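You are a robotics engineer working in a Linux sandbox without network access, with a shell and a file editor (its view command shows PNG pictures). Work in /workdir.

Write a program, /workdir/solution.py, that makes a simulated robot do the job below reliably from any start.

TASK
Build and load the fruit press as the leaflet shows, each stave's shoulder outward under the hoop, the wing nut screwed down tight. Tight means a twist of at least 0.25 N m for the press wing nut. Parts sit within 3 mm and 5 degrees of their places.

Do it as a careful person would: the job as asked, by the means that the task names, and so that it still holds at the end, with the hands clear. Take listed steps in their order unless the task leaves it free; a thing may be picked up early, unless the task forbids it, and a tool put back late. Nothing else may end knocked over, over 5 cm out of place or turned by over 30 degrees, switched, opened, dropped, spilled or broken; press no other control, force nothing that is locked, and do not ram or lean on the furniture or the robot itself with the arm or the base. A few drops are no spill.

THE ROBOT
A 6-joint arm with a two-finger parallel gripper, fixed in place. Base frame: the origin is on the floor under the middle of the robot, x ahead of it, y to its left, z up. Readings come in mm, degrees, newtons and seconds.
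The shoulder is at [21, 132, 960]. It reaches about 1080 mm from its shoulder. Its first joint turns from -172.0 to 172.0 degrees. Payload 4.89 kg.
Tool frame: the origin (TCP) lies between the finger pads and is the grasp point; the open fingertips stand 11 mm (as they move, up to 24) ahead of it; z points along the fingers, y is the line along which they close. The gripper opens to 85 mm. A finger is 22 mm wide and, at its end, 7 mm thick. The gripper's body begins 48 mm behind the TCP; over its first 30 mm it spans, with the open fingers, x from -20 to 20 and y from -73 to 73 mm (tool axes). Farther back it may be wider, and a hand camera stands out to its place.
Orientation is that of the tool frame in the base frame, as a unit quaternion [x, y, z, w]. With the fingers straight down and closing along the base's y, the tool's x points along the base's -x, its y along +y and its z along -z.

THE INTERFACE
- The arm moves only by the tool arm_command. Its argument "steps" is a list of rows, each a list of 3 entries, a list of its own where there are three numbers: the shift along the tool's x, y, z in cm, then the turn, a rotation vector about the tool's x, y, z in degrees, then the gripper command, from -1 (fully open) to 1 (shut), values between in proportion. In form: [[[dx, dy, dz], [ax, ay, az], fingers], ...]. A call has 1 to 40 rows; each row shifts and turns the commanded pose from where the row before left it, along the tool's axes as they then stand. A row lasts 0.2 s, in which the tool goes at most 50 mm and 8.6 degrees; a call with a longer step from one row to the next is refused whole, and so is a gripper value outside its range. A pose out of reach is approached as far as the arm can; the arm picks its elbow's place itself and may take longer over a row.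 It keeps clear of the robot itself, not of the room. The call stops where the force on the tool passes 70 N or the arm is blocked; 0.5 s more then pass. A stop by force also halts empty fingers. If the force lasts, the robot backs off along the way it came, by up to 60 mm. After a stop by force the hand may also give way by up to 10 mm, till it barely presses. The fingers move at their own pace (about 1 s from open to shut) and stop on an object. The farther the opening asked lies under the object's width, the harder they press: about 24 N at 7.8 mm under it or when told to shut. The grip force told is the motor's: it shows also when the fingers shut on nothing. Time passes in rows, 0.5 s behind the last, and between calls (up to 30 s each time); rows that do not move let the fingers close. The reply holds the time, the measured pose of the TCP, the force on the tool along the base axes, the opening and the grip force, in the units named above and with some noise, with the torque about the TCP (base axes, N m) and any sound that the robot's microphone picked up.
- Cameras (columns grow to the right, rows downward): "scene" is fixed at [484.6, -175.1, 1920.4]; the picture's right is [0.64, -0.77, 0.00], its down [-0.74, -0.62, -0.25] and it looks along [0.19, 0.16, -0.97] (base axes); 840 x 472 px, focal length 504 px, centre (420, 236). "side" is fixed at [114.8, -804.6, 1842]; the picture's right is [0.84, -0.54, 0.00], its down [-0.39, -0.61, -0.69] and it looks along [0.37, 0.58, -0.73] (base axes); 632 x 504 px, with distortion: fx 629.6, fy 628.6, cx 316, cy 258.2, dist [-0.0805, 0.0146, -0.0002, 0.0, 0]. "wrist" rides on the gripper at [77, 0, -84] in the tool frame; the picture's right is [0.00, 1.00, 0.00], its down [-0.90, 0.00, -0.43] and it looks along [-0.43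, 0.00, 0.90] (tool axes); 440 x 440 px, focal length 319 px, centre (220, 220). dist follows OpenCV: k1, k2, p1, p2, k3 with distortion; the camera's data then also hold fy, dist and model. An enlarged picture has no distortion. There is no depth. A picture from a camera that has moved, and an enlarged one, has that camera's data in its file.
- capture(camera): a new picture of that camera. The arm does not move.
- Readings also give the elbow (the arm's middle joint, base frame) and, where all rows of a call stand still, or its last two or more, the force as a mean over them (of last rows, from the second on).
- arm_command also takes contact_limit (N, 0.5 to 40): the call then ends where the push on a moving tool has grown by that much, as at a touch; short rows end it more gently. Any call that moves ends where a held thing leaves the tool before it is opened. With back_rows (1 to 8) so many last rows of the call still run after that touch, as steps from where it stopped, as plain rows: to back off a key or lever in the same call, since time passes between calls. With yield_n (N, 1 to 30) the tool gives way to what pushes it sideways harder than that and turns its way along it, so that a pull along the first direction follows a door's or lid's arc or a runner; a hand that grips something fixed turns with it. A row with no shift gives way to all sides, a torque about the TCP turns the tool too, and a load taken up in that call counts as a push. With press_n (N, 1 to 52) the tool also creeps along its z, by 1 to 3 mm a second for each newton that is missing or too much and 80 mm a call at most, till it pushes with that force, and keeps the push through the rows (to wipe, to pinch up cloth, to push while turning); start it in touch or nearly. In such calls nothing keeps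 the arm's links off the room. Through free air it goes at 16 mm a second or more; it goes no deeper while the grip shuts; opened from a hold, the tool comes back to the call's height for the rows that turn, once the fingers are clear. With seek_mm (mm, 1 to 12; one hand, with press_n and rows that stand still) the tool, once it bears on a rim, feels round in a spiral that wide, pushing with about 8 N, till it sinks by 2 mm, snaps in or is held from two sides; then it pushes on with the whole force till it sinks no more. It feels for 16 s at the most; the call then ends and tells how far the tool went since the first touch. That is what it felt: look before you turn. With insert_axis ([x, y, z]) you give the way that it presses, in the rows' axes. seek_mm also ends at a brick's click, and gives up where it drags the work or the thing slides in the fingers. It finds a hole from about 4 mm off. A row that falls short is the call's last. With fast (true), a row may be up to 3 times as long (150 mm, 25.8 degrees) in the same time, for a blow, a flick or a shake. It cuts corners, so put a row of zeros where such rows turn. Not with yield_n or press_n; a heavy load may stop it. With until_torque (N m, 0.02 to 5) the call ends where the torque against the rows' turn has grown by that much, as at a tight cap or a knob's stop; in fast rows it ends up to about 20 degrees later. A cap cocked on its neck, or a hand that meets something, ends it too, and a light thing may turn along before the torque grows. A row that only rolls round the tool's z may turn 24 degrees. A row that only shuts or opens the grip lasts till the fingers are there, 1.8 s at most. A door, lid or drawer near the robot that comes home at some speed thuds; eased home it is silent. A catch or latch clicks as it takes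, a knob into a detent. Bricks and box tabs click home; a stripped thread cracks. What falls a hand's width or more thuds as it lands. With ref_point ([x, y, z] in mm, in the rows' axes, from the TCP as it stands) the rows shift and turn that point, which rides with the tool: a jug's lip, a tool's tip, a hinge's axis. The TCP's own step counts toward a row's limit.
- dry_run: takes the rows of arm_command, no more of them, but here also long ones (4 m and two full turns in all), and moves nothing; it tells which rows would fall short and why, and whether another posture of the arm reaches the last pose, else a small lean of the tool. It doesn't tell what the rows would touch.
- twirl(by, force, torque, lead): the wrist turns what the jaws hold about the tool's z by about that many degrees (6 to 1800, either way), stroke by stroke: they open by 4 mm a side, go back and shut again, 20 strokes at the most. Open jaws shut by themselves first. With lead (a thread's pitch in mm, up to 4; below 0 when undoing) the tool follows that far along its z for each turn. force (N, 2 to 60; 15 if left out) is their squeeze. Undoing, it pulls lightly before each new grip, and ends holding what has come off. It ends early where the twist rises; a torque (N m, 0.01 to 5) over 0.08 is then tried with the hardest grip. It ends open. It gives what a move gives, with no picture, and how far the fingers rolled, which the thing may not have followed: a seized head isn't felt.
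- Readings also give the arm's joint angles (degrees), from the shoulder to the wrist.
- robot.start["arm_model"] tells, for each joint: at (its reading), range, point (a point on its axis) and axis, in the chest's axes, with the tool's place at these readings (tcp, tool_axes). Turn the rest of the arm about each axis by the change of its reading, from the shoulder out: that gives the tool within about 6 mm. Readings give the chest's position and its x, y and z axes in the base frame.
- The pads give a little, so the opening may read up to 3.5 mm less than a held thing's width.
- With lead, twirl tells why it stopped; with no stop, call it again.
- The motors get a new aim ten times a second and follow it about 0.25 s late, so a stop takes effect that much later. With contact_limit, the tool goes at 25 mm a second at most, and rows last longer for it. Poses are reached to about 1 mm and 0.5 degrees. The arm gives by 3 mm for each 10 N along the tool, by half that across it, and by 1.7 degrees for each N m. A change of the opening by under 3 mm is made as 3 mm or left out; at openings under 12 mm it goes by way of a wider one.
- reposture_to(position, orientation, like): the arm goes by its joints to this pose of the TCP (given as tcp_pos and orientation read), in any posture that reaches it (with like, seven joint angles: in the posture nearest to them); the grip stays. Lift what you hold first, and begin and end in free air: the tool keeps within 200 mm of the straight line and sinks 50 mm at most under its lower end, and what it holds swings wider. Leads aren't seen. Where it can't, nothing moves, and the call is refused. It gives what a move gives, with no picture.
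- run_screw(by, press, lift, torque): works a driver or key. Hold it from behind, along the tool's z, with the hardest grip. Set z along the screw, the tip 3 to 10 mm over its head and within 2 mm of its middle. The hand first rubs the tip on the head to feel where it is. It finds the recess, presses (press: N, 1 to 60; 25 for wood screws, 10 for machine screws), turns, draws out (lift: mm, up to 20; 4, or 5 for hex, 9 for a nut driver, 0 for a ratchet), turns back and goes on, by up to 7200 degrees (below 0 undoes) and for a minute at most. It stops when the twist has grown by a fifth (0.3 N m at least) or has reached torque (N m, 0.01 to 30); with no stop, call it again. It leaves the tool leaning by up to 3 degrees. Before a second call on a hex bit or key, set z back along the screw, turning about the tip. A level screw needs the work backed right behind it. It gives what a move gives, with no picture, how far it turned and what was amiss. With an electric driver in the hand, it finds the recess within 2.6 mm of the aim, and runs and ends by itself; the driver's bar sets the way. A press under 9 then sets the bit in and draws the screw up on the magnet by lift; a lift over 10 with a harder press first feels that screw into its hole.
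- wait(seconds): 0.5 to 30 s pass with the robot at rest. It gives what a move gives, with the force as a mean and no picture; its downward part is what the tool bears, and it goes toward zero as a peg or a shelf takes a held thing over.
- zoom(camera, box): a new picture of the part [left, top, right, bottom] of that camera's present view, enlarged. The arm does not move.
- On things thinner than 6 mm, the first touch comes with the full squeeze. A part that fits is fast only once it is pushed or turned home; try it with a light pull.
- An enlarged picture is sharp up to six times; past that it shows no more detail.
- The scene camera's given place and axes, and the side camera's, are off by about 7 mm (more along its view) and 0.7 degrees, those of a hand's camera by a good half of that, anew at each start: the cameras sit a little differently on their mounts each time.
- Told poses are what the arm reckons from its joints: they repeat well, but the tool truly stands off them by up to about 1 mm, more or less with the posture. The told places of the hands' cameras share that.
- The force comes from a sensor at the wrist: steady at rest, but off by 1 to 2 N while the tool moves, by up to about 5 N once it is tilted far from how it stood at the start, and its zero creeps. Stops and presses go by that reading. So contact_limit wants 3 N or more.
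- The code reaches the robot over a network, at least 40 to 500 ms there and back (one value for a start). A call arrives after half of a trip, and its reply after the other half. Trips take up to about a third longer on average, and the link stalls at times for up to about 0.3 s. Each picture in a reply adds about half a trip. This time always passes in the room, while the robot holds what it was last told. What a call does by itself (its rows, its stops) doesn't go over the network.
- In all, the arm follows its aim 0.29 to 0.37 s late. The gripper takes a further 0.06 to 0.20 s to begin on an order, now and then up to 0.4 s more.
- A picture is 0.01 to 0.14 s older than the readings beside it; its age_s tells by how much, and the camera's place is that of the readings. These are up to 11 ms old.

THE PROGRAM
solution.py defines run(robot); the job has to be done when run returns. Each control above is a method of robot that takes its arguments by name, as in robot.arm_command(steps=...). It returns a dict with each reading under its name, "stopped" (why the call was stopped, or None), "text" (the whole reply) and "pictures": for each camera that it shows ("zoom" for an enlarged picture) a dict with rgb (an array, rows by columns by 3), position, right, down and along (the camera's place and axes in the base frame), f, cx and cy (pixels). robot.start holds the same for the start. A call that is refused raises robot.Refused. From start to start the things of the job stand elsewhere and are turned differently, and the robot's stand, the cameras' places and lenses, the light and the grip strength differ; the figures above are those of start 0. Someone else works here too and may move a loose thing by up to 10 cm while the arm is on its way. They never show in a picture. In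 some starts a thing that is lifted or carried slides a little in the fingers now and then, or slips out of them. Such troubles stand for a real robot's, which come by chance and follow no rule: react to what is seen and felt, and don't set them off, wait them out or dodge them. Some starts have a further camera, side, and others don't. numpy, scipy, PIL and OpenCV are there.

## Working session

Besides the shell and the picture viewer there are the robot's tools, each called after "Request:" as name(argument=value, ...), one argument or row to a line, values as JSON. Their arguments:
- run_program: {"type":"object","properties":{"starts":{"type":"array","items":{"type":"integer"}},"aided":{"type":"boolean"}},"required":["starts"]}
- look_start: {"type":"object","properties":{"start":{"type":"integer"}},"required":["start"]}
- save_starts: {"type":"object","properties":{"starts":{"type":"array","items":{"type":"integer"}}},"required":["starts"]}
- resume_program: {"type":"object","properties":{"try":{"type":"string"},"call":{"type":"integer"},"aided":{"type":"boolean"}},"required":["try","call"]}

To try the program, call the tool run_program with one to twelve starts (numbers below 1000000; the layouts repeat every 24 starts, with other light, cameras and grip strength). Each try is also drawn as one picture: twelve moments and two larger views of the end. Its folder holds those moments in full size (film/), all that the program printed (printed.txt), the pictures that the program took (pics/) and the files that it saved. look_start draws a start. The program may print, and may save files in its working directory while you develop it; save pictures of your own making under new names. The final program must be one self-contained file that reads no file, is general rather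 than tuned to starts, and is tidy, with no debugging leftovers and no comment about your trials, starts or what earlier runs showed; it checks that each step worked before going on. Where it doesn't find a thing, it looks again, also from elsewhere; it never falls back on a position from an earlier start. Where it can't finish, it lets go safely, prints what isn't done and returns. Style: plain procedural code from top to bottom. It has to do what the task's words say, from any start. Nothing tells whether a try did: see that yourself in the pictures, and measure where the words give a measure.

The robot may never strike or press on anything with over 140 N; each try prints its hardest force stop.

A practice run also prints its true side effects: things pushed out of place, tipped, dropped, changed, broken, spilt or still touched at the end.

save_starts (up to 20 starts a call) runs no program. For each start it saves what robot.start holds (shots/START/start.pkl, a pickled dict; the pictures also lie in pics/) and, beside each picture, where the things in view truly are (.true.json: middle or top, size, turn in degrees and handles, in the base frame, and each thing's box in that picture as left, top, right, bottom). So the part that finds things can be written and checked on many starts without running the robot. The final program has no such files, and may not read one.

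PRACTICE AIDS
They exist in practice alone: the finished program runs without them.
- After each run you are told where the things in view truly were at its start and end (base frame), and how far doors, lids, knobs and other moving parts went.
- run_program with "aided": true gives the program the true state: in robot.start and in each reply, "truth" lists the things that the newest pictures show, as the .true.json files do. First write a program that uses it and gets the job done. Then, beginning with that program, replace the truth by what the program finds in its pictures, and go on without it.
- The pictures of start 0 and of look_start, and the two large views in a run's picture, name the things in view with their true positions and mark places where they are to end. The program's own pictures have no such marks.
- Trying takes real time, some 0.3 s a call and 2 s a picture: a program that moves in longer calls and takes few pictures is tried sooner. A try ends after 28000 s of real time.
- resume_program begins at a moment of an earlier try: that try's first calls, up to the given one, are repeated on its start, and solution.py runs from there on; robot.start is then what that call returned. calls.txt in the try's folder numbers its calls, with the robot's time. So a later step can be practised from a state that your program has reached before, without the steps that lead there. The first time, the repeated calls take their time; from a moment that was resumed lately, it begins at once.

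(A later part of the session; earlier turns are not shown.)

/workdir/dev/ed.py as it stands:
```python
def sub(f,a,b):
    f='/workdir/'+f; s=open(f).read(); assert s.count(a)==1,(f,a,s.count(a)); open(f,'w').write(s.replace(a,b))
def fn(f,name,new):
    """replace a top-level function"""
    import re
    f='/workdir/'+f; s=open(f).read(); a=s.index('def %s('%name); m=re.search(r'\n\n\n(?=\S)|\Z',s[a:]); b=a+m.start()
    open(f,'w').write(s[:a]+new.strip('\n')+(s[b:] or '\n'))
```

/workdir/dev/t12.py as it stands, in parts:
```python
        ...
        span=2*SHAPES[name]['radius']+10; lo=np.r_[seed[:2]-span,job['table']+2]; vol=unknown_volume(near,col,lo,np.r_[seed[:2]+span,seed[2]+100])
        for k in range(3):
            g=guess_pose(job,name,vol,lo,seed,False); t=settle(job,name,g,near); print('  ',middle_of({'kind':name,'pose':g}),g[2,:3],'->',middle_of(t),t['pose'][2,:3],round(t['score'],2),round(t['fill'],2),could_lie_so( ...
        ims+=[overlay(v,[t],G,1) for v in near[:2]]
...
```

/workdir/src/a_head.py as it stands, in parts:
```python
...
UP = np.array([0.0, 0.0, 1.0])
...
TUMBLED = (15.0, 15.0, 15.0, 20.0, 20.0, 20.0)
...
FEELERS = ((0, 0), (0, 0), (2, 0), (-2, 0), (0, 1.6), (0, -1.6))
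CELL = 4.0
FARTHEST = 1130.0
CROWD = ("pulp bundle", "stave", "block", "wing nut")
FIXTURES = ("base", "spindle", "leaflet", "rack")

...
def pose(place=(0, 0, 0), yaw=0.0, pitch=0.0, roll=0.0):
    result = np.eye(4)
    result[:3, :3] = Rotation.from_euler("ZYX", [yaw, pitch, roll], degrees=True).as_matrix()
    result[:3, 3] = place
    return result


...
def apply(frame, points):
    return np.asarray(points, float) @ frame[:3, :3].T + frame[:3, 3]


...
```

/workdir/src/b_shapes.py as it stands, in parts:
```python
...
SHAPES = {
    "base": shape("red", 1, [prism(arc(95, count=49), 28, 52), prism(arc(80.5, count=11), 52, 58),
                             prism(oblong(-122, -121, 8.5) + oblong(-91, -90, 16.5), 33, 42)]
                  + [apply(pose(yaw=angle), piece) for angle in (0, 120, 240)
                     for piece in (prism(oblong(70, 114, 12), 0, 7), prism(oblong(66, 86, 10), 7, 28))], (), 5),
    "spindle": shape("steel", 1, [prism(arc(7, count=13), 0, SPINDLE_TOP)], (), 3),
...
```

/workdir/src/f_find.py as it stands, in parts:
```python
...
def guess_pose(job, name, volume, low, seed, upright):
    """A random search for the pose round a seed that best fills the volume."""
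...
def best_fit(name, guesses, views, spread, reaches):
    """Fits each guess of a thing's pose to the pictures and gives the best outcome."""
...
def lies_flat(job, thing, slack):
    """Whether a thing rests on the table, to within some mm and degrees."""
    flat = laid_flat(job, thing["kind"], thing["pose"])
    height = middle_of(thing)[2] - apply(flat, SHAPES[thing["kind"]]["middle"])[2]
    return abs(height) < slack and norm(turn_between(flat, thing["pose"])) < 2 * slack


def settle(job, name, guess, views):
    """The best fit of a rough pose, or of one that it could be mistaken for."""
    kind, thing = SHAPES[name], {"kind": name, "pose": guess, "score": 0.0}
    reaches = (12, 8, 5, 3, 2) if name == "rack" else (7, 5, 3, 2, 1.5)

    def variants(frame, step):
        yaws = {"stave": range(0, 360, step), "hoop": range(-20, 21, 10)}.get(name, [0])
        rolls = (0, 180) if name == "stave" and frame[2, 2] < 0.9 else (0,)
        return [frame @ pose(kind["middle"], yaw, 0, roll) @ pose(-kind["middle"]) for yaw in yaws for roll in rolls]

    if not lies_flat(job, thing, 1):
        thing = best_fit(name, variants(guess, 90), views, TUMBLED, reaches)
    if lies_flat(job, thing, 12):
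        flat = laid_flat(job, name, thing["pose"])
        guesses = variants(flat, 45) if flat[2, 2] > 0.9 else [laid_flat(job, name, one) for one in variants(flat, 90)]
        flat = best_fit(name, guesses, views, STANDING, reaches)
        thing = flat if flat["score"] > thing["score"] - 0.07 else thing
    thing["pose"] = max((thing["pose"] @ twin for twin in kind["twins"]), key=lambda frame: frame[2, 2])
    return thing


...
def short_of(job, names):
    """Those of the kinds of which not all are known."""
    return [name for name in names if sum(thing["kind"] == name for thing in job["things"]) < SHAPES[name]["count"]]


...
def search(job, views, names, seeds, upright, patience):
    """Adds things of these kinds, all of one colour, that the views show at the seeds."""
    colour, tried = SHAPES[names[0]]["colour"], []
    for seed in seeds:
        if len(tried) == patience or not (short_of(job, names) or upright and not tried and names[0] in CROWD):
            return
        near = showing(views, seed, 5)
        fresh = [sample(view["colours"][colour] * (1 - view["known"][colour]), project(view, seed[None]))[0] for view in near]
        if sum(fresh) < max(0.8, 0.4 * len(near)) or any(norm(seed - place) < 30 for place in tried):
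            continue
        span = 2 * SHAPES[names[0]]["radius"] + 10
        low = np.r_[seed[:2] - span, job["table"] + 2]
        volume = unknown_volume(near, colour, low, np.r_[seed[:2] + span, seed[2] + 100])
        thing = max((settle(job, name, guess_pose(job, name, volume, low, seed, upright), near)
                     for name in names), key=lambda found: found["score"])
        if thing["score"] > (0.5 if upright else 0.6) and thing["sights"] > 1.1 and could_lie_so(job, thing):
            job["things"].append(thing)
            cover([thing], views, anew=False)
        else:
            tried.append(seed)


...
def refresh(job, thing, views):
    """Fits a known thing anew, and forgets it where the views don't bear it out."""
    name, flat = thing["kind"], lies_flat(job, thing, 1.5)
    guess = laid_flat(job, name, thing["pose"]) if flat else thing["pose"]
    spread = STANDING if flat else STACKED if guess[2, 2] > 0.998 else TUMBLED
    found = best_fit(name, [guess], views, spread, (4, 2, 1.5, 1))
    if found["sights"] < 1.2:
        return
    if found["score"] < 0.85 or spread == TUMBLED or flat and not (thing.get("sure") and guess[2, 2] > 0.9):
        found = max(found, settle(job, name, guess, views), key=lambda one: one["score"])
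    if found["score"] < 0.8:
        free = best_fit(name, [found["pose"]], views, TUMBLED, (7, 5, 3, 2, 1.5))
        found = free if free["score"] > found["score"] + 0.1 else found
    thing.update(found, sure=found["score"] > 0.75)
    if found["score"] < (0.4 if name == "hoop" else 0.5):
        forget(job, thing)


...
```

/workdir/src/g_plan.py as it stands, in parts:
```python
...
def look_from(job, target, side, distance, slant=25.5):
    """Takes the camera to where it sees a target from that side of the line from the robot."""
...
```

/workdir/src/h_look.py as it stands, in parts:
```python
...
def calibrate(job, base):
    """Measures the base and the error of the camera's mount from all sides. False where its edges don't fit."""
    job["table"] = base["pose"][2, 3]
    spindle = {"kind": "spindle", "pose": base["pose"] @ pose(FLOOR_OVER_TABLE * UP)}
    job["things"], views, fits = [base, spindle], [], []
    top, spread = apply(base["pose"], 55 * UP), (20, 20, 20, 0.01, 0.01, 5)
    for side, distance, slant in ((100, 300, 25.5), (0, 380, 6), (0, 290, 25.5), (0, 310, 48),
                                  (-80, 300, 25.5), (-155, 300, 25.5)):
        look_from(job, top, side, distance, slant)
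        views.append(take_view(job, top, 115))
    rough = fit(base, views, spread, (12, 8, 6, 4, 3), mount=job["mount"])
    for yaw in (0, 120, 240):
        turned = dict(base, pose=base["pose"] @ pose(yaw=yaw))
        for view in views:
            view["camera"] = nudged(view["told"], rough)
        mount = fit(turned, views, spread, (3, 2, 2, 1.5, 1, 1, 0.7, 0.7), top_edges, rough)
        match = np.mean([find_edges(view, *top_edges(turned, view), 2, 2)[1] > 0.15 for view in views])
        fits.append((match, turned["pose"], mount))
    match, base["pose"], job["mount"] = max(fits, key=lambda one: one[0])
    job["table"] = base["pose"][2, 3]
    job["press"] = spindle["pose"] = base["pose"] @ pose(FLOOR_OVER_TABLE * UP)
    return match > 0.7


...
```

View /workdir/m0.png

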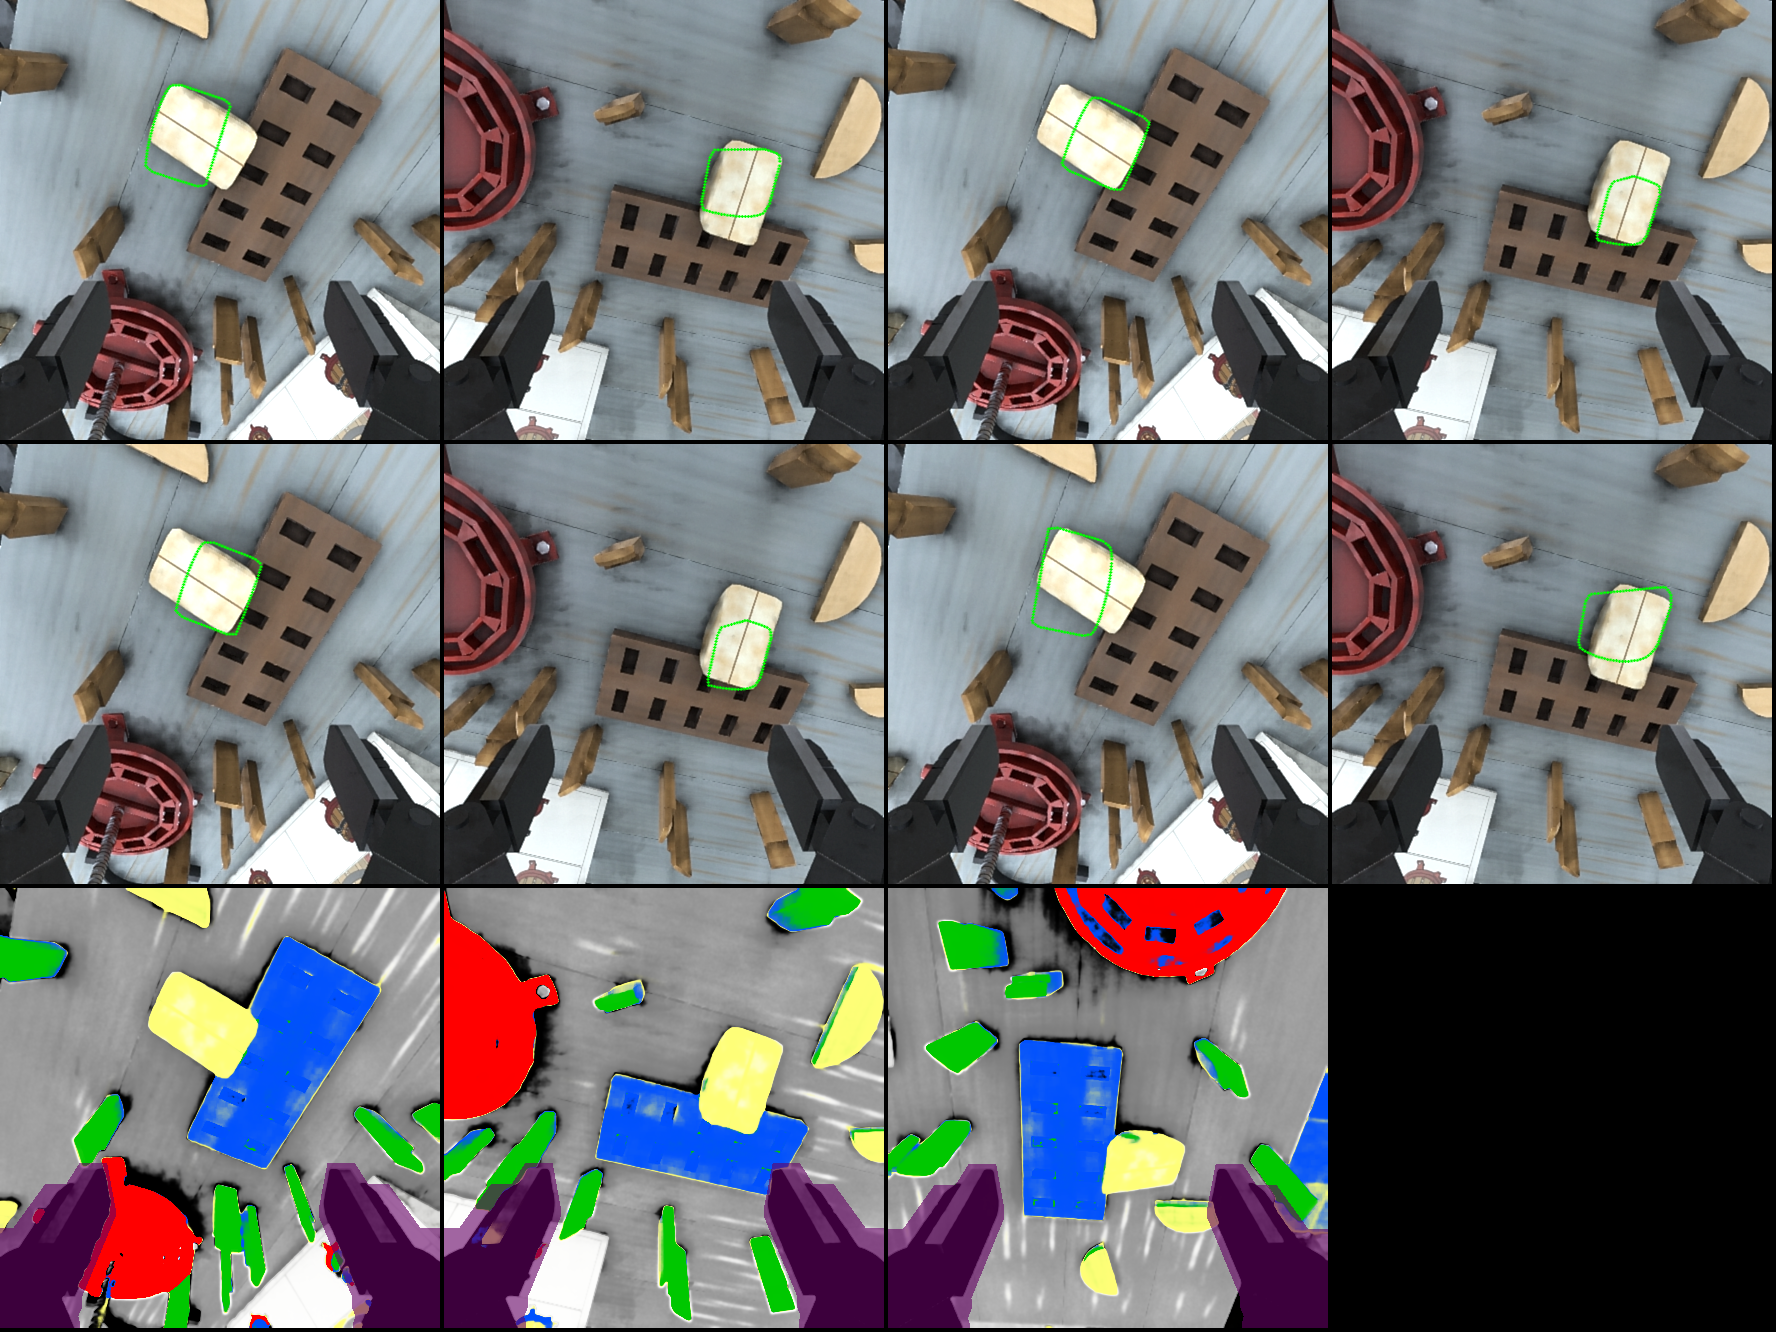

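```bash
cd /workdir; python - <<'E'
import sys; sys.path.insert(0,'dev')
from ed import *
fn('src/f_find.py','guess_pose','''def guess_pose(job, name, volume, low, seed, attitudes):
    """A random search round a seed for the pose that best fills the volume: on the table in an attitude, or any."""
    kind, chance = SHAPES[name], job["chance"]
    inner, shell = len(kind["inner"]), len(kind["shell"])
    probes = (np.vstack([kind["inner"], kind["shell"]]) - kind["middle"]).astype(np.float32)
    weights = np.repeat([1 / inner, -0.7 / shell], [inner, shell])
    count, axes = (1500 * len(attitudes), UP) if attitudes else (8000, np.ones(3))
    if attitudes:
        angles = np.c_[chance.uniform(0, 360, count), chance.choice(attitudes, count)]
        turns = Rotation.from_euler("ZYX", angles, degrees=True)
    else:
        turns = Rotation.random(count, chance)
    places = seed - turns.apply(chance.choice(kind["inner"], count) - kind["middle"])
    lever = 12 if name == "stave" and attitudes == UPRIGHT else kind["radius"]
    for jitter in (6.0, 4.0, 3.0, 2.0, 1.0, 0.0):
        matrices = turns.as_matrix().astype(np.float32)
        floor = job["table"] - (matrices[:, 2] @ (kind["corners"] - kind["middle"]).T).min(1)
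        places[:, 2] = floor if attitudes else np.maximum(places[:, 2], floor - 3)
        cells = np.round(((matrices @ probes.T).transpose(0, 2, 1) + (places - low)[:, None]) / CELL).astype(int)
        merits = volume[tuple(cells.clip(0, np.array(volume.shape) - 1).transpose(2, 0, 1))] @ weights
        order = np.argsort(-merits)
        result = np.eye(4)
        result[:3, :3], result[:3, 3] = turns[order[0]].as_matrix(), places[order[0]]
        keep = np.repeat(order[:count // 60], 20)
        places = places[keep] + chance.normal(0, jitter, (len(keep), 3))
        turns = Rotation.from_rotvec(chance.normal(0, jitter / lever, (len(keep), 3)) * axes) * turns[keep]
    return result @ pose(-kind["middle"])
''')
sub('src/a_head.py','''CELL = 4.0
''','''CELL = 4.0
UPRIGHT = [(0, 0)]
LYING = {"pulp bundle": [(90, 0), (-90, 0)], "stave": [(90, 0), (-90, 0), (0, 90)], "wing nut": [(0, 180), (0, 65)]}
''')
sub('src/f_find.py','''        thing = max((settle(job, name, guess_pose(job, name, volume, low, seed, upright), near)
                     for name in names), key=lambda found: found["score"])
''','''        tries = [(name, attitudes) for name in (names if upright else short_of(job, names))
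                 for attitudes in ([UPRIGHT] if upright else [[one] for one in LYING.get(name, UPRIGHT)] + [None])]
        thing = max((settle(job, name, guess_pose(job, name, volume, low, seed, attitudes), near, upright)
                     for name, attitudes in tries), key=lambda found: found["score"])
''')
sub('src/f_find.py','def settle(job, name, guess, views):','def settle(job, name, guess, views, resting):')
sub('src/f_find.py','''    """The best fit of a rough pose, or of one that it could be mistaken for."""''','''    """The best fit of a rough pose, or of one that it could be mistaken for; if resting, on the table only."""''')
sub('src/f_find.py','''    if not lies_flat(job, thing, 1):
        thing = best_fit(name, variants(guess, 90), views, TUMBLED, reaches)
''','''    if not resting:
        thing = best_fit(name, variants(guess, 90), views, TUMBLED, (10, 7) + reaches)
''')
sub('src/f_find.py','settle(job, name, guess, views), key','settle(job, name, guess, views, flat), key')
sub('src/h_look.py','''    for side, distance, slant in ((100, 300, 25.5), (0, 380, 6), (0, 290, 25.5), (0, 310, 48),
                                  (-80, 300, 25.5), (-155, 300, 25.5)):
        look_from(job, top, side, distance, slant)
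''','''    for side, distance, slant, aside in ((100, 300, 25, 0), (0, 360, 25, 120), (0, 380, 6, 0), (0, 290, 25, 0),
                                         (0, 310, 48, 0), (0, 360, 25, -120), (-80, 300, 25, 0), (-155, 300, 25, 0)):
        look_from(job, top + (0, aside, 0), side, distance, slant)
''')
sub('dev/t12.py','''        for k in range(3):
            g=guess_pose(job,name,vol,lo,seed,False); t=settle(job,name,g,near);''','''        for k in [[a] for a in LYING.get(name,UPRIGHT)]+[None]:
            g=guess_pose(job,name,vol,lo,seed,k); t=settle(job,name,g,near,False);''')
E
cd dev; python t12.py 022_start30 'pulp bundle' 87 89 91;  python t12.py 022_start31 'pulp bundle' 70 72 74
```

```text
[686.56 100.58 778.32] [1. 1. 1.]
   [727.17  96.54 760.82] [-1.  0.  0.] -> [731.22 103.82 760.51] [-1.   0.1  0. ] 0.85 0.83 True
   [726.5   96.27 760.82] [ 1. -0.  0.] -> [735.79 101.61 763.51] [ 0.92 -0.39  0.08] 0.51 0.82 True
   [709.16 113.58 789.6 ] [-0.13 -0.97  0.23] -> [716.49 110.87 787.08] [-0.21 -0.97  0.1 ] 0.41 0.8 True
[758.56  80.58 778.32] [1. 1. 1.]
   [737.6  114.17 760.82] [-1. -0.  0.] -> [731.2  103.85 760.45] [-1.    0.1   0.01] 0.85 0.78 True
   [753.62  96.94 760.82] [ 1. -0.  0.] -> [752.8  100.46 760.82] [1. 0. 0.] 0.24 0.81 True
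   [758.18  96.05 777.42] [-0.35 -0.94 -0.02] -> [749.66  93.39 781.37] [-0.26  0.95  0.15] 0.29 0.76 True
[698.56 128.58 782.32] [1.   1.   0.99]
   [736.67 115.22 760.82] [-1.  0.  0.] -> [731.21 103.8  760.51] [-1.   0.1  0. ] 0.85 0.78 True
   [740.74 114.36 760.82] [1. 0. 0.] -> [731.68 104.7  784.09] [0.99 0.16 0.01] 0.42 0.79 False
   [711.68 110.82 791.39] [-0.17 -0.98  0.06] -> [717.07 110.44 786.86] [-0.21 -0.98  0.06] 0.42 0.8 True
[778.56 108.58 754.32] [0.99 0.99 0.98]
   [736.6  114.57 760.82] [-1.  0.  0.] -> [731.23 103.82 760.48] [-1.   0.1  0. ] 0.85 0.78 True
   [753.27  97.17 760.82] [1. 0. 0.] -> [757.84 108.95 752.46] [ 0.87 -0.49  0.02] 0.36 0.76 True
   [758.43  95.55 780.53] [-0.45 -0.89 -0.06] -> [752.22  97.38 778.16] [-0.49  0.85  0.19] 0.33 0.79 True
[651.08 234.62 762.51] [0.99 0.99 1.  ]
   [693.49 246.66 761.01] [-1.  0.  0.] -> [695.27 252.4  762.24] [-0.94 -0.34  0.01] 0.86 0.88 True
   [683.15 243.24 761.01] [1. 0. 0.] -> [682.73 253.81 761.01] [1. 0. 0.] 0.41 0.89 True
   [666.88 243.15 772.74] [ 0.99 -0.14 -0.08] -> [674.95 236.94 746.72] [ 0.69 -0.69  0.22] 0.34 0.66 True
[727.08 254.62 798.51] [1. 1. 1.]
   [692.15 246.65 761.01] [-1.  0.  0.] -> [695.26 252.4  762.23] [-0.94 -0.34  0.01] 0.86 0.88 True
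   [682.97 243.05 761.01] [1. 0. 0.] -> [682.72 253.79 761.01] [1. 0. 0.] 0.41 0.89 True
   [711.07 254.11 792.39] [-0.47 -0.87  0.14] -> [705.24 253.59 791.39] [-0.47 -0.85  0.24] 0.32 0.86 True
[727.08 274.62 774.51] [0.99 0.99 1.  ]
   [682.58 244.86 761.01] [-1.  0.  0.] -> [695.26 252.4  762.25] [-0.94 -0.34  0.01] 0.86 0.88 True
   [682.61 242.65 761.01] [ 1. -0.  0.] -> [682.68 253.81 761.01] [1. 0. 0.] 0.41 0.89 True
   [707.74 254.18 794.62] [-0.48 -0.82  0.3 ] -> [702.27 253.92 791.63] [-0.45 -0.82  0.35] 0.34 0.86 True
[651.08 266.62 766.51] [1. 1. 1.]
   [682.95 244.95 761.01] [-1.  0.  0.] -> [695.28 252.4  762.25] [-0.94 -0.34  0.01] 0.86 0.88 True
   [682.35 242.5  761.01] [1. 0. 0.] -> [682.68 253.79 761.01] [1. 0. 0.] 0.41 0.89 True
   [711.24 260.82 778.18] [-0.47 -0.81  0.34] -> [695.29 252.43 762.21] [-0.94 -0.34  0.01] 0.86 0.85 True
```

```bash
cd /workdir && wc -l src/*.py && cat build.sh && cat src/a_head.py src/b_shapes.py src/c_arm.py
```

```text
  124 src/a_head.py
  117 src/b_shapes.py
  118 src/c_arm.py
   81 src/d_cam.py
  115 src/e_fit.py
  279 src/f_find.py
  319 src/g_plan.py
   88 src/h_look.py
  449 src/i_steps.py
 1690 total
#!/bin/bash
cd /workdir; if [ "$1" = final ]; then cat src/*.py > solution.py; else cat src/*.py dev/tail.py $@ > solution.py; fi
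python -c "import ast;ast.parse(open('solution.py').read())" && python -m pyflakes solution.py 2>/dev/null; wc -l solution.py
"""Builds and loads the fruit press in the order of its leaflet.

The wrist camera surveys the table and is calibrated on the press base. Every part is
then looked at again, gripped, measured in the hand, set down by touch and checked.
Lengths are in mm and angles in degrees; a pose is a 4 x 4 matrix in the base frame.
"""
import itertools

import cv2
import numpy as np
from scipy import ndimage
from scipy.optimize import least_squares
from scipy.spatial import ConvexHull, KDTree
from scipy.spatial.transform import Rotation

UP = np.array([0.0, 0.0, 1.0])

# The press. Its frame lies on the basket floor, at the spindle, with x along the rib.
FLOOR_OVER_TABLE = 42.0
POCKET_DEPTH = 16.0
POCKET_RADIUS = 64.0
SPINDLE_TOP = 136.0
SHOULDER = 78.0
THREAD_LEAD_IN = 5.0
BUNDLE_HEIGHT = 62.0
BOARD_HEIGHT = 14.0
BLOCK_SIDE = 22.0
BLOCK_OFFSET = 21.0

# The wrist camera in the tool frame.
CAMERA_PLACE = np.array([77.0, 0.0, -83.0])
CAMERA_AXES = np.array([[0.0, 1.0, 0.0], [-0.9027, 0.0, -0.4303], [-0.4303, 0.0, 0.9027]])
CAMERA_FOCAL = 318.9
CAMERA_SIZE = 440

# How far a fit may move a pose, along and round its three axes.
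MOUNT_SPREAD = (4.0, 4.0, 7.0, 0.5, 0.5, 0.5)
STANDING = (8.0, 8.0, 0.02, 0.01, 0.01, 30.0)
STACKED = (4.0, 4.0, 0.5, 0.5, 0.5, 6.0)
TUMBLED = (15.0, 15.0, 15.0, 20.0, 20.0, 20.0)
GRIPPED = (2.5, 0.5, 3.0, 0.4, 4.0, 1.5)

# Colours against the table's: log(R/G), log(B/G) and the range of the log of the brightness.
COLOURS = {"table": [(0.0, 0.0, -0.42, 0.2)], "dark": [(0.02, 0.01, -9.0, -0.62)],
           "white": [(0.05, -0.05, 0.1, 9.0)], "red": [(0.58, -0.02, -9.0, 9.0)],
           "pale": [(0.11, -0.18, -0.9, 9.0), (0.18, -0.27, 0.0, 9.0)],
           "oak": [(0.28, -0.37, -9.0, 0.1)], "brown": [(0.29, -0.2, -9.0, -0.15)]}
WOODS = ("pale", "oak", "brown")
RELEASE = 7.0
LEAST_GAP = 0.4
TOUCH = 6.0
TIGHT = 0.4
STROKE_START = -130.0
STROKE_END = 130.0
FEELERS = ((0, 0), (0, 0), (2, 0), (-2, 0), (0, 1.6), (0, -1.6))
CELL = 4.0
UPRIGHT = [(0, 0)]
LYING = {"pulp bundle": [(90, 0), (-90, 0)], "stave": [(90, 0), (-90, 0), (0, 90)], "wing nut": [(0, 180), (0, 65)]}
FARTHEST = 1130.0
CROWD = ("pulp bundle", "stave", "block", "wing nut")
FIXTURES = ("base", "spindle", "leaflet", "rack")


# ---------------------------------------------------------------- poses

def pose(place=(0, 0, 0), yaw=0.0, pitch=0.0, roll=0.0):
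    result = np.eye(4)
    result[:3, :3] = Rotation.from_euler("ZYX", [yaw, pitch, roll], degrees=True).as_matrix()
    result[:3, 3] = place
    return result


def tool_pose(place, yaw=0.0, lean=0.0):
    """Fingers down; yaw points away from the camera, and the fingers lean that way."""
    return pose(place, yaw, 180.0 - lean)


def inverse(frame):
    return np.linalg.inv(frame)


def apply(frame, points):
    return np.asarray(points, float) @ frame[:3, :3].T + frame[:3, 3]


def shifted(frame, shift):
    result = frame.copy()
    result[:3, 3] += shift
    return result


def nudged(frame, change):
    """The frame moved along and turned about its own axes by six numbers."""
    step = np.eye(4)
    step[:3, :3] = Rotation.from_rotvec(change[3:], degrees=True).as_matrix()
    step[:3, 3] = change[:3]
    return frame @ step


def turn_between(first, second):
    return Rotation.from_matrix(first[:3, :3].T @ second[:3, :3]).as_rotvec(degrees=True)


def blend(first, second, share):
    result = nudged(first, np.r_[0, 0, 0, share * turn_between(first, second)])
    return shifted(result, share * (second[:3, 3] - first[:3, 3]))


def heading(vector):
    return float(np.degrees(np.arctan2(vector[1], vector[0])))


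def direction(angle):
    return np.array([np.cos(np.radians(angle)), np.sin(np.radians(angle)), 0.0])


def wrapped(angle, period=360.0):
    return (angle + period / 2) % period - period / 2


def norm(vectors):
    return np.sqrt(np.einsum("...i,...i", vectors, vectors))




# ---------------------------------------------------------------- shapes

def prism(outline, *heights):
    return np.array([(x, y, z) for z in heights for x, y in outline], float)


def oblong(left, right, half):
    return [(x, y) for x in (left, right) for y in (-half, half)]


def arc(radius, first=0.0, last=360.0, count=25, middle=0.0):
    return [(middle + radius * direction(angle)[0], radius * direction(angle)[1])
            for angle in np.linspace(first, last, count)]


def half_moon(radius, gap, middle, *heights):
    """A disc's part beyond a chord; the origin lies that middle's way from the disc's centre."""
    angle = np.degrees(np.arccos(gap / radius))
    return prism(arc(radius, -angle, angle, 13, -middle), *heights)


def ball(radius, middle):
    return np.vstack([prism(arc(radius * direction(angle)[0], count=13), radius * direction(angle)[1])
                      for angle in range(-75, 76, 30)]) + middle


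def surface_points(pieces, spacing):
    points = []
    for piece in pieces:
        for a, b, c in piece[ConvexHull(piece).simplices]:
            count = int(np.ceil(max(norm([b - a, c - b, a - c])) / spacing))
            i, j = np.triu_indices(count + 1)
            points.append(a + np.outer(i, b - a) / count + np.outer(count - j, c - a) / count)
    points = np.vstack(pieces + points)
    return points[np.unique(np.round(points / (0.7 * spacing)), axis=0, return_index=True)[1]]


def outside(planes, points):
    """About how far points lie outside the convex pieces with these faces; below zero within them."""
    return np.min([(points @ plane[:, :3].T + plane[:, 3]).max(1) for plane in planes], axis=0)


def shape(colour, count, pieces, turns=(), spacing=4.0):
    """A kind of thing: convex pieces that stand on z = 0, and the turns that leave it looking the same."""
    corners = np.vstack(pieces)
    middle = (corners.min(0) + corners.max(0)) / 2
    surface = surface_points(pieces, spacing)
    chance = np.random.default_rng(0)
    cloud = chance.uniform(corners.min(0) - 10, corners.max(0) + 10, (6000, 3))
    planes = [ConvexHull(piece).equations for piece in pieces]
    depth = outside(planes, cloud)
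    return {"colour": colour, "count": count, "pieces": pieces, "corners": corners, "middle": middle,
            "radius": norm(corners - middle).max(), "surface": surface, "planes": planes,
            "inner": cloud[depth < 0][:50], "shell": cloud[(depth > 4) & (depth < 10) & (cloud[:, 2] > 0)][:70],
            "twins": [pose(middle, *turn) @ pose(-middle) for turn in ((0, 0, 0), *turns)]}


FLIP = [(0, 0, 180)]
TONGUE = oblong(-6.7, 1.4, 14.8) + [(2.7, -7.5), (3.1, 0), (2.7, 7.5)]
SHAPES = {
    "base": shape("red", 1, [prism(arc(95, count=49), 28, 52), prism(arc(80.5, count=11), 52, 58),
                             prism(oblong(-122, -121, 8.5) + oblong(-91, -90, 16.5), 33, 42)]
                  + [apply(pose(yaw=angle), piece) for angle in (0, 120, 240)
                     for piece in (prism(oblong(70, 114, 12), 0, 7), prism(oblong(66, 86, 10), 7, 28))], (), 5),
    "spindle": shape("steel", 1, [prism(arc(7, count=13), 0, SPINDLE_TOP)], (), 3),
    "leaflet": shape("white", 1, [np.vstack([prism(oblong(0, 8, 210), 0), prism(oblong(160, 168, 210), 248)])], (), 8),
    "rack": shape("brown", 1, [prism(oblong(-53, 53, 116), 0, 24)], (), 5),
    "pulp bundle": shape("pale", 2, [np.vstack([half_moon(47.3, 10.3, 29.5, 0, 60),
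                                                half_moon(50, 9, 29.5, 8, 52)])], FLIP),
    "board": shape("pale", 2, [half_moon(53, 8.6, 31, 1, 13)], FLIP),
    "stave": shape("oak", 10, [np.vstack([prism(oblong(-5.3, 5.3, 13.4), 0), prism(oblong(-6.7, 6.7, 14.8), 1, SHOULDER)]),
                               np.vstack([prism(TONGUE, SHOULDER, 95.6), prism(oblong(-6.7, -3, 14.8), 103.0)])]),
    "hoop": shape("dark", 1, [prism(arc(68.4, angle, angle + 15, 2) + arc(72.4, angle, angle + 15, 2), 0, 18)
                              for angle in range(0, 360, 15)]
                  + [prism(oblong(71 * side, 94 * side, 7), 0, 18) for side in (-1, 1)], FLIP),
    "block": shape("brown", 4, [prism(oblong(-38.6, 38.6, 10.7), 0.3, 21.7)], [(0, 0, 90), (0, 0, 180), (0, 0, 270)]),
    "wing nut": shape("red", 1, [prism(arc(30), 0, 6), prism(arc(18.1), 6, 34),
                                 prism(arc(6, count=13), -54, 54)[:, ::-1] + 26 * UP,
                                 ball(9.3, (-54, 0, 26)), ball(9.3, (54, 0, 26))]),
}


def base_edges():
    """Points on the edges of the base's bright top faces, each with the way that leads off its face."""
    edges = [(89.5 * way + 52 * UP, -way) for way in map(direction, range(0, 360, 4))]
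    for angle in range(18, 360, 36):
        out, along = direction(angle), direction(angle + 90)
        for apothem, side, spread in ((76.6, 1, 1.5), (71.3, -1, 1), (56.7, 1, 1), (52.4, -1, 1)):
            edges += [(apothem * out + spread * step * along + 58 * UP, side * out) for step in range(-12, 13, 4)]
        edges += [(step * out + 15.25 * side * along + 58 * UP, -side * along)
                  for step in range(60, 70, 3) for side in (-1, 1)]
    edges += [(np.array([step * end, 5.5 * side, 50]), np.array([0, side, 0]))
              for step in range(15, 46, 3) for end in (-1, 1) for side in (-1, 1)]
    edges += [(5 * way + (FLOOR_OVER_TABLE + SPINDLE_TOP) * UP, way) for way in map(direction, range(0, 360, 10))]
    return np.array(edges).transpose(1, 0, 2)


BASE_EDGES = base_edges()


def hand_boxes(width):
    """The gripper and its camera at an opening, as the low and high corners of boxes in the tool frame."""
    tip, half = fingertip(width), width / 2
    finger = [((-11, half, tip - 38), (11, half + 7, tip)),
              ((-11, half + 7, tip - 38), (11, half + 14, tip - 12)),
              ((-14, half, -48), (14, min(half + 32, 74), tip - 35)),
              ((-19.5, half - 4, -48), (19.5, half + 16, tip - 39))]
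    other = [((x, -far, z), (wide, -near, deep)) for (x, near, z), (wide, far, deep) in finger]
    body = [((-20, -62 - width / 7, -84), (20, 62 + width / 7, -48)), ((-39, -39, -200), (39, 39, -80)),
            ((-58, -18, -115), (-37, 18, -77)), ((37, -14, -115), (102, 14, -76))]
    return np.array(finger + other + body, float)


def box_corners(box):
    return np.array(list(itertools.product(*box.T)))
# ---------------------------------------------------------------- the arm

def measure_arm(start):
    """Link lengths from the arm model that the robot reports."""
    model = start["arm_model"]
    point, across = np.array(model["point"]), np.array(model["axis"][1])

    def span(first, second):
        step = point[second] - point[first]
        return norm(step - across * (step @ across))

    return {"axis": point[0] + start["chest position"], "upper": span(1, 3), "fore": span(3, 4),
            "wrist": span(4, 6) ** 2 - ((point[6] - point[5]) @ model["axis"][6]) ** 2,
            "side": (point[6] - point[0]) @ across,
            "hand": (model["tcp"] - point[5]) @ model["axis"][6], "roll": model["range"][6][1]}


def posture(arm, tool):
    """Where the arm's joints lie for a tool pose, how much reach is left, and the last joint's angle."""
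    along = tool[:3, 2]
    knuckle = tool[:3, 3] - arm["hand"] * along
    offset = knuckle - arm["axis"]
    swing = heading(offset) - np.degrees(np.arcsin(min(1.0, arm["side"] / norm(offset[:2]))))
    across = direction(swing + 90)
    out = np.cross(along, across)
    out /= norm(out)
    wrist = knuckle - np.sqrt(arm["wrist"]) * out
    reach = wrist - arm["side"] * across - arm["axis"]
    length = norm(reach)
    foot = (length ** 2 + arm["upper"] ** 2 - arm["fore"] ** 2) / (2 * length)
    rise = np.sqrt(max(0.0, arm["upper"] ** 2 - foot ** 2))
    elbow = arm["axis"] + (foot * reach + rise * np.cross(reach, across)) / length
    roll = np.degrees(np.arctan2(along @ np.cross(tool[:3, 0], out), -tool[:3, 0] @ out))
    return {"joints": np.array([elbow, arm["axis"] + reach, wrist, knuckle]),
            "spare": arm["upper"] + arm["fore"] - length, "roll": roll}


def reachable(arm, tool, spare=4.0):
    stance = posture(arm, tool)
    return stance["spare"] > spare and abs(stance["roll"]) < arm["roll"] - 3


def grip_command(width):
    return float(np.clip(1 - width / 42.5, -1, 1))


def fingertip(width):
    """How far the fingertips stand ahead of the TCP at an opening."""
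    return np.sqrt(57.5 ** 2 - (width / 2 - 5.5) ** 2) - 33


def take_reading(job, reply):
    job["tool"] = np.eye(4)
    job["tool"][:3, :3] = Rotation.from_quat(reply["orientation"]).as_matrix()
    job["tool"][:3, 3] = reply["tcp_pos"]
    job["width"] = reply["grip_width"]
    job["force"] = np.array(reply["ft_force"])
    job["torque"] = np.array(reply["wrist_torque"])
    return reply


def move(job, path, step=45.0, turn=8.0, **options):
    """Leads the tool through a list of poses. False where it touched something or fell short."""
    stops = [job["aim"]]
    for goal in path:
        start = stops[-1]
        count = int(np.ceil(max(norm(goal[:3, 3] - start[:3, 3]) / step,
                                norm(turn_between(start, goal)) / turn, 1)))
        stops += [blend(start, goal, (k + 1) / count) for k in range(count)]
    stops.append(stops[-1])
    for first in range(0, len(stops) - 1, 40):
        part = stops[first:first + 41]
        rows = [[((inverse(a) @ b)[:3, 3] / 10).tolist(), turn_between(a, b).tolist(),
                 grip_command(job["opening"])] for a, b in zip(part, part[1:])]
        reply = take_reading(job, job["robot"].arm_command(steps=rows, **options))
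        if reply["stopped"] or "out of reach" in reply["text"]:
            if "left the tool" in reply["text"]:
                set_grip(job, 0)
            job["aim"] = job["tool"]
            return False
        job["aim"] = part[-1]
    if not options:
        gap = norm(job["tool"][:3, 3] - job["aim"][:3, 3])
        job["aim"] = blend(job["aim"], job["tool"], 1.0 if gap > 3 else 0.3)
    return True


def set_grip(job, opening):
    job["opening"] = opening
    rows = [[[0, 0, 0], [0, 0, 0], grip_command(opening)]] * 2
    take_reading(job, job["robot"].arm_command(steps=rows))


def swing_path(arm, start, goal):
    """Poses from one place in free air to another, turning the way that the last joint allows."""
    ends = [frame[:3, 3] - arm["axis"] for frame in (start, goal)]
    rolls = [posture(arm, frame)["roll"] for frame in (start, goal)]
    swings = [heading(end) for end in ends]
    plain = [pose(yaw=-swing) @ nudged(frame, [0, 0, 0, 0, 0, -roll])
             for frame, swing, roll in zip((start, goal), swings, rolls)]
    count = int(max(norm(ends[1] - ends[0]) / 42, abs(rolls[1] - rolls[0] - swings[1] + swings[0]) / 7)) + 1
    path = []
    for share in np.arange(1, count) / count:
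        swing, roll, radius, height = np.array([1 - share, share]) @ [
            [swing, roll, norm(end[:2]), end[2]] for swing, roll, end in zip(swings, rolls, ends)]
        frame = nudged(pose(yaw=swing) @ blend(*plain, share), [0, 0, 0, 0, 0, roll])
        frame[:3, 3] = arm["axis"] + radius * direction(swing) + height * UP
        path.append(drawn_in(arm, frame))
    return path + [goal]


def drawn_in(arm, tool, spare=4.0):
    """The pose, pulled toward the robot as far as it takes to be within reach."""
    while (short := spare - posture(arm, tool)["spare"]) > 0:
        tool = shifted(tool, -(short + 0.5) * direction(heading(tool[:3, 3] - arm["axis"])))
    return tool
```

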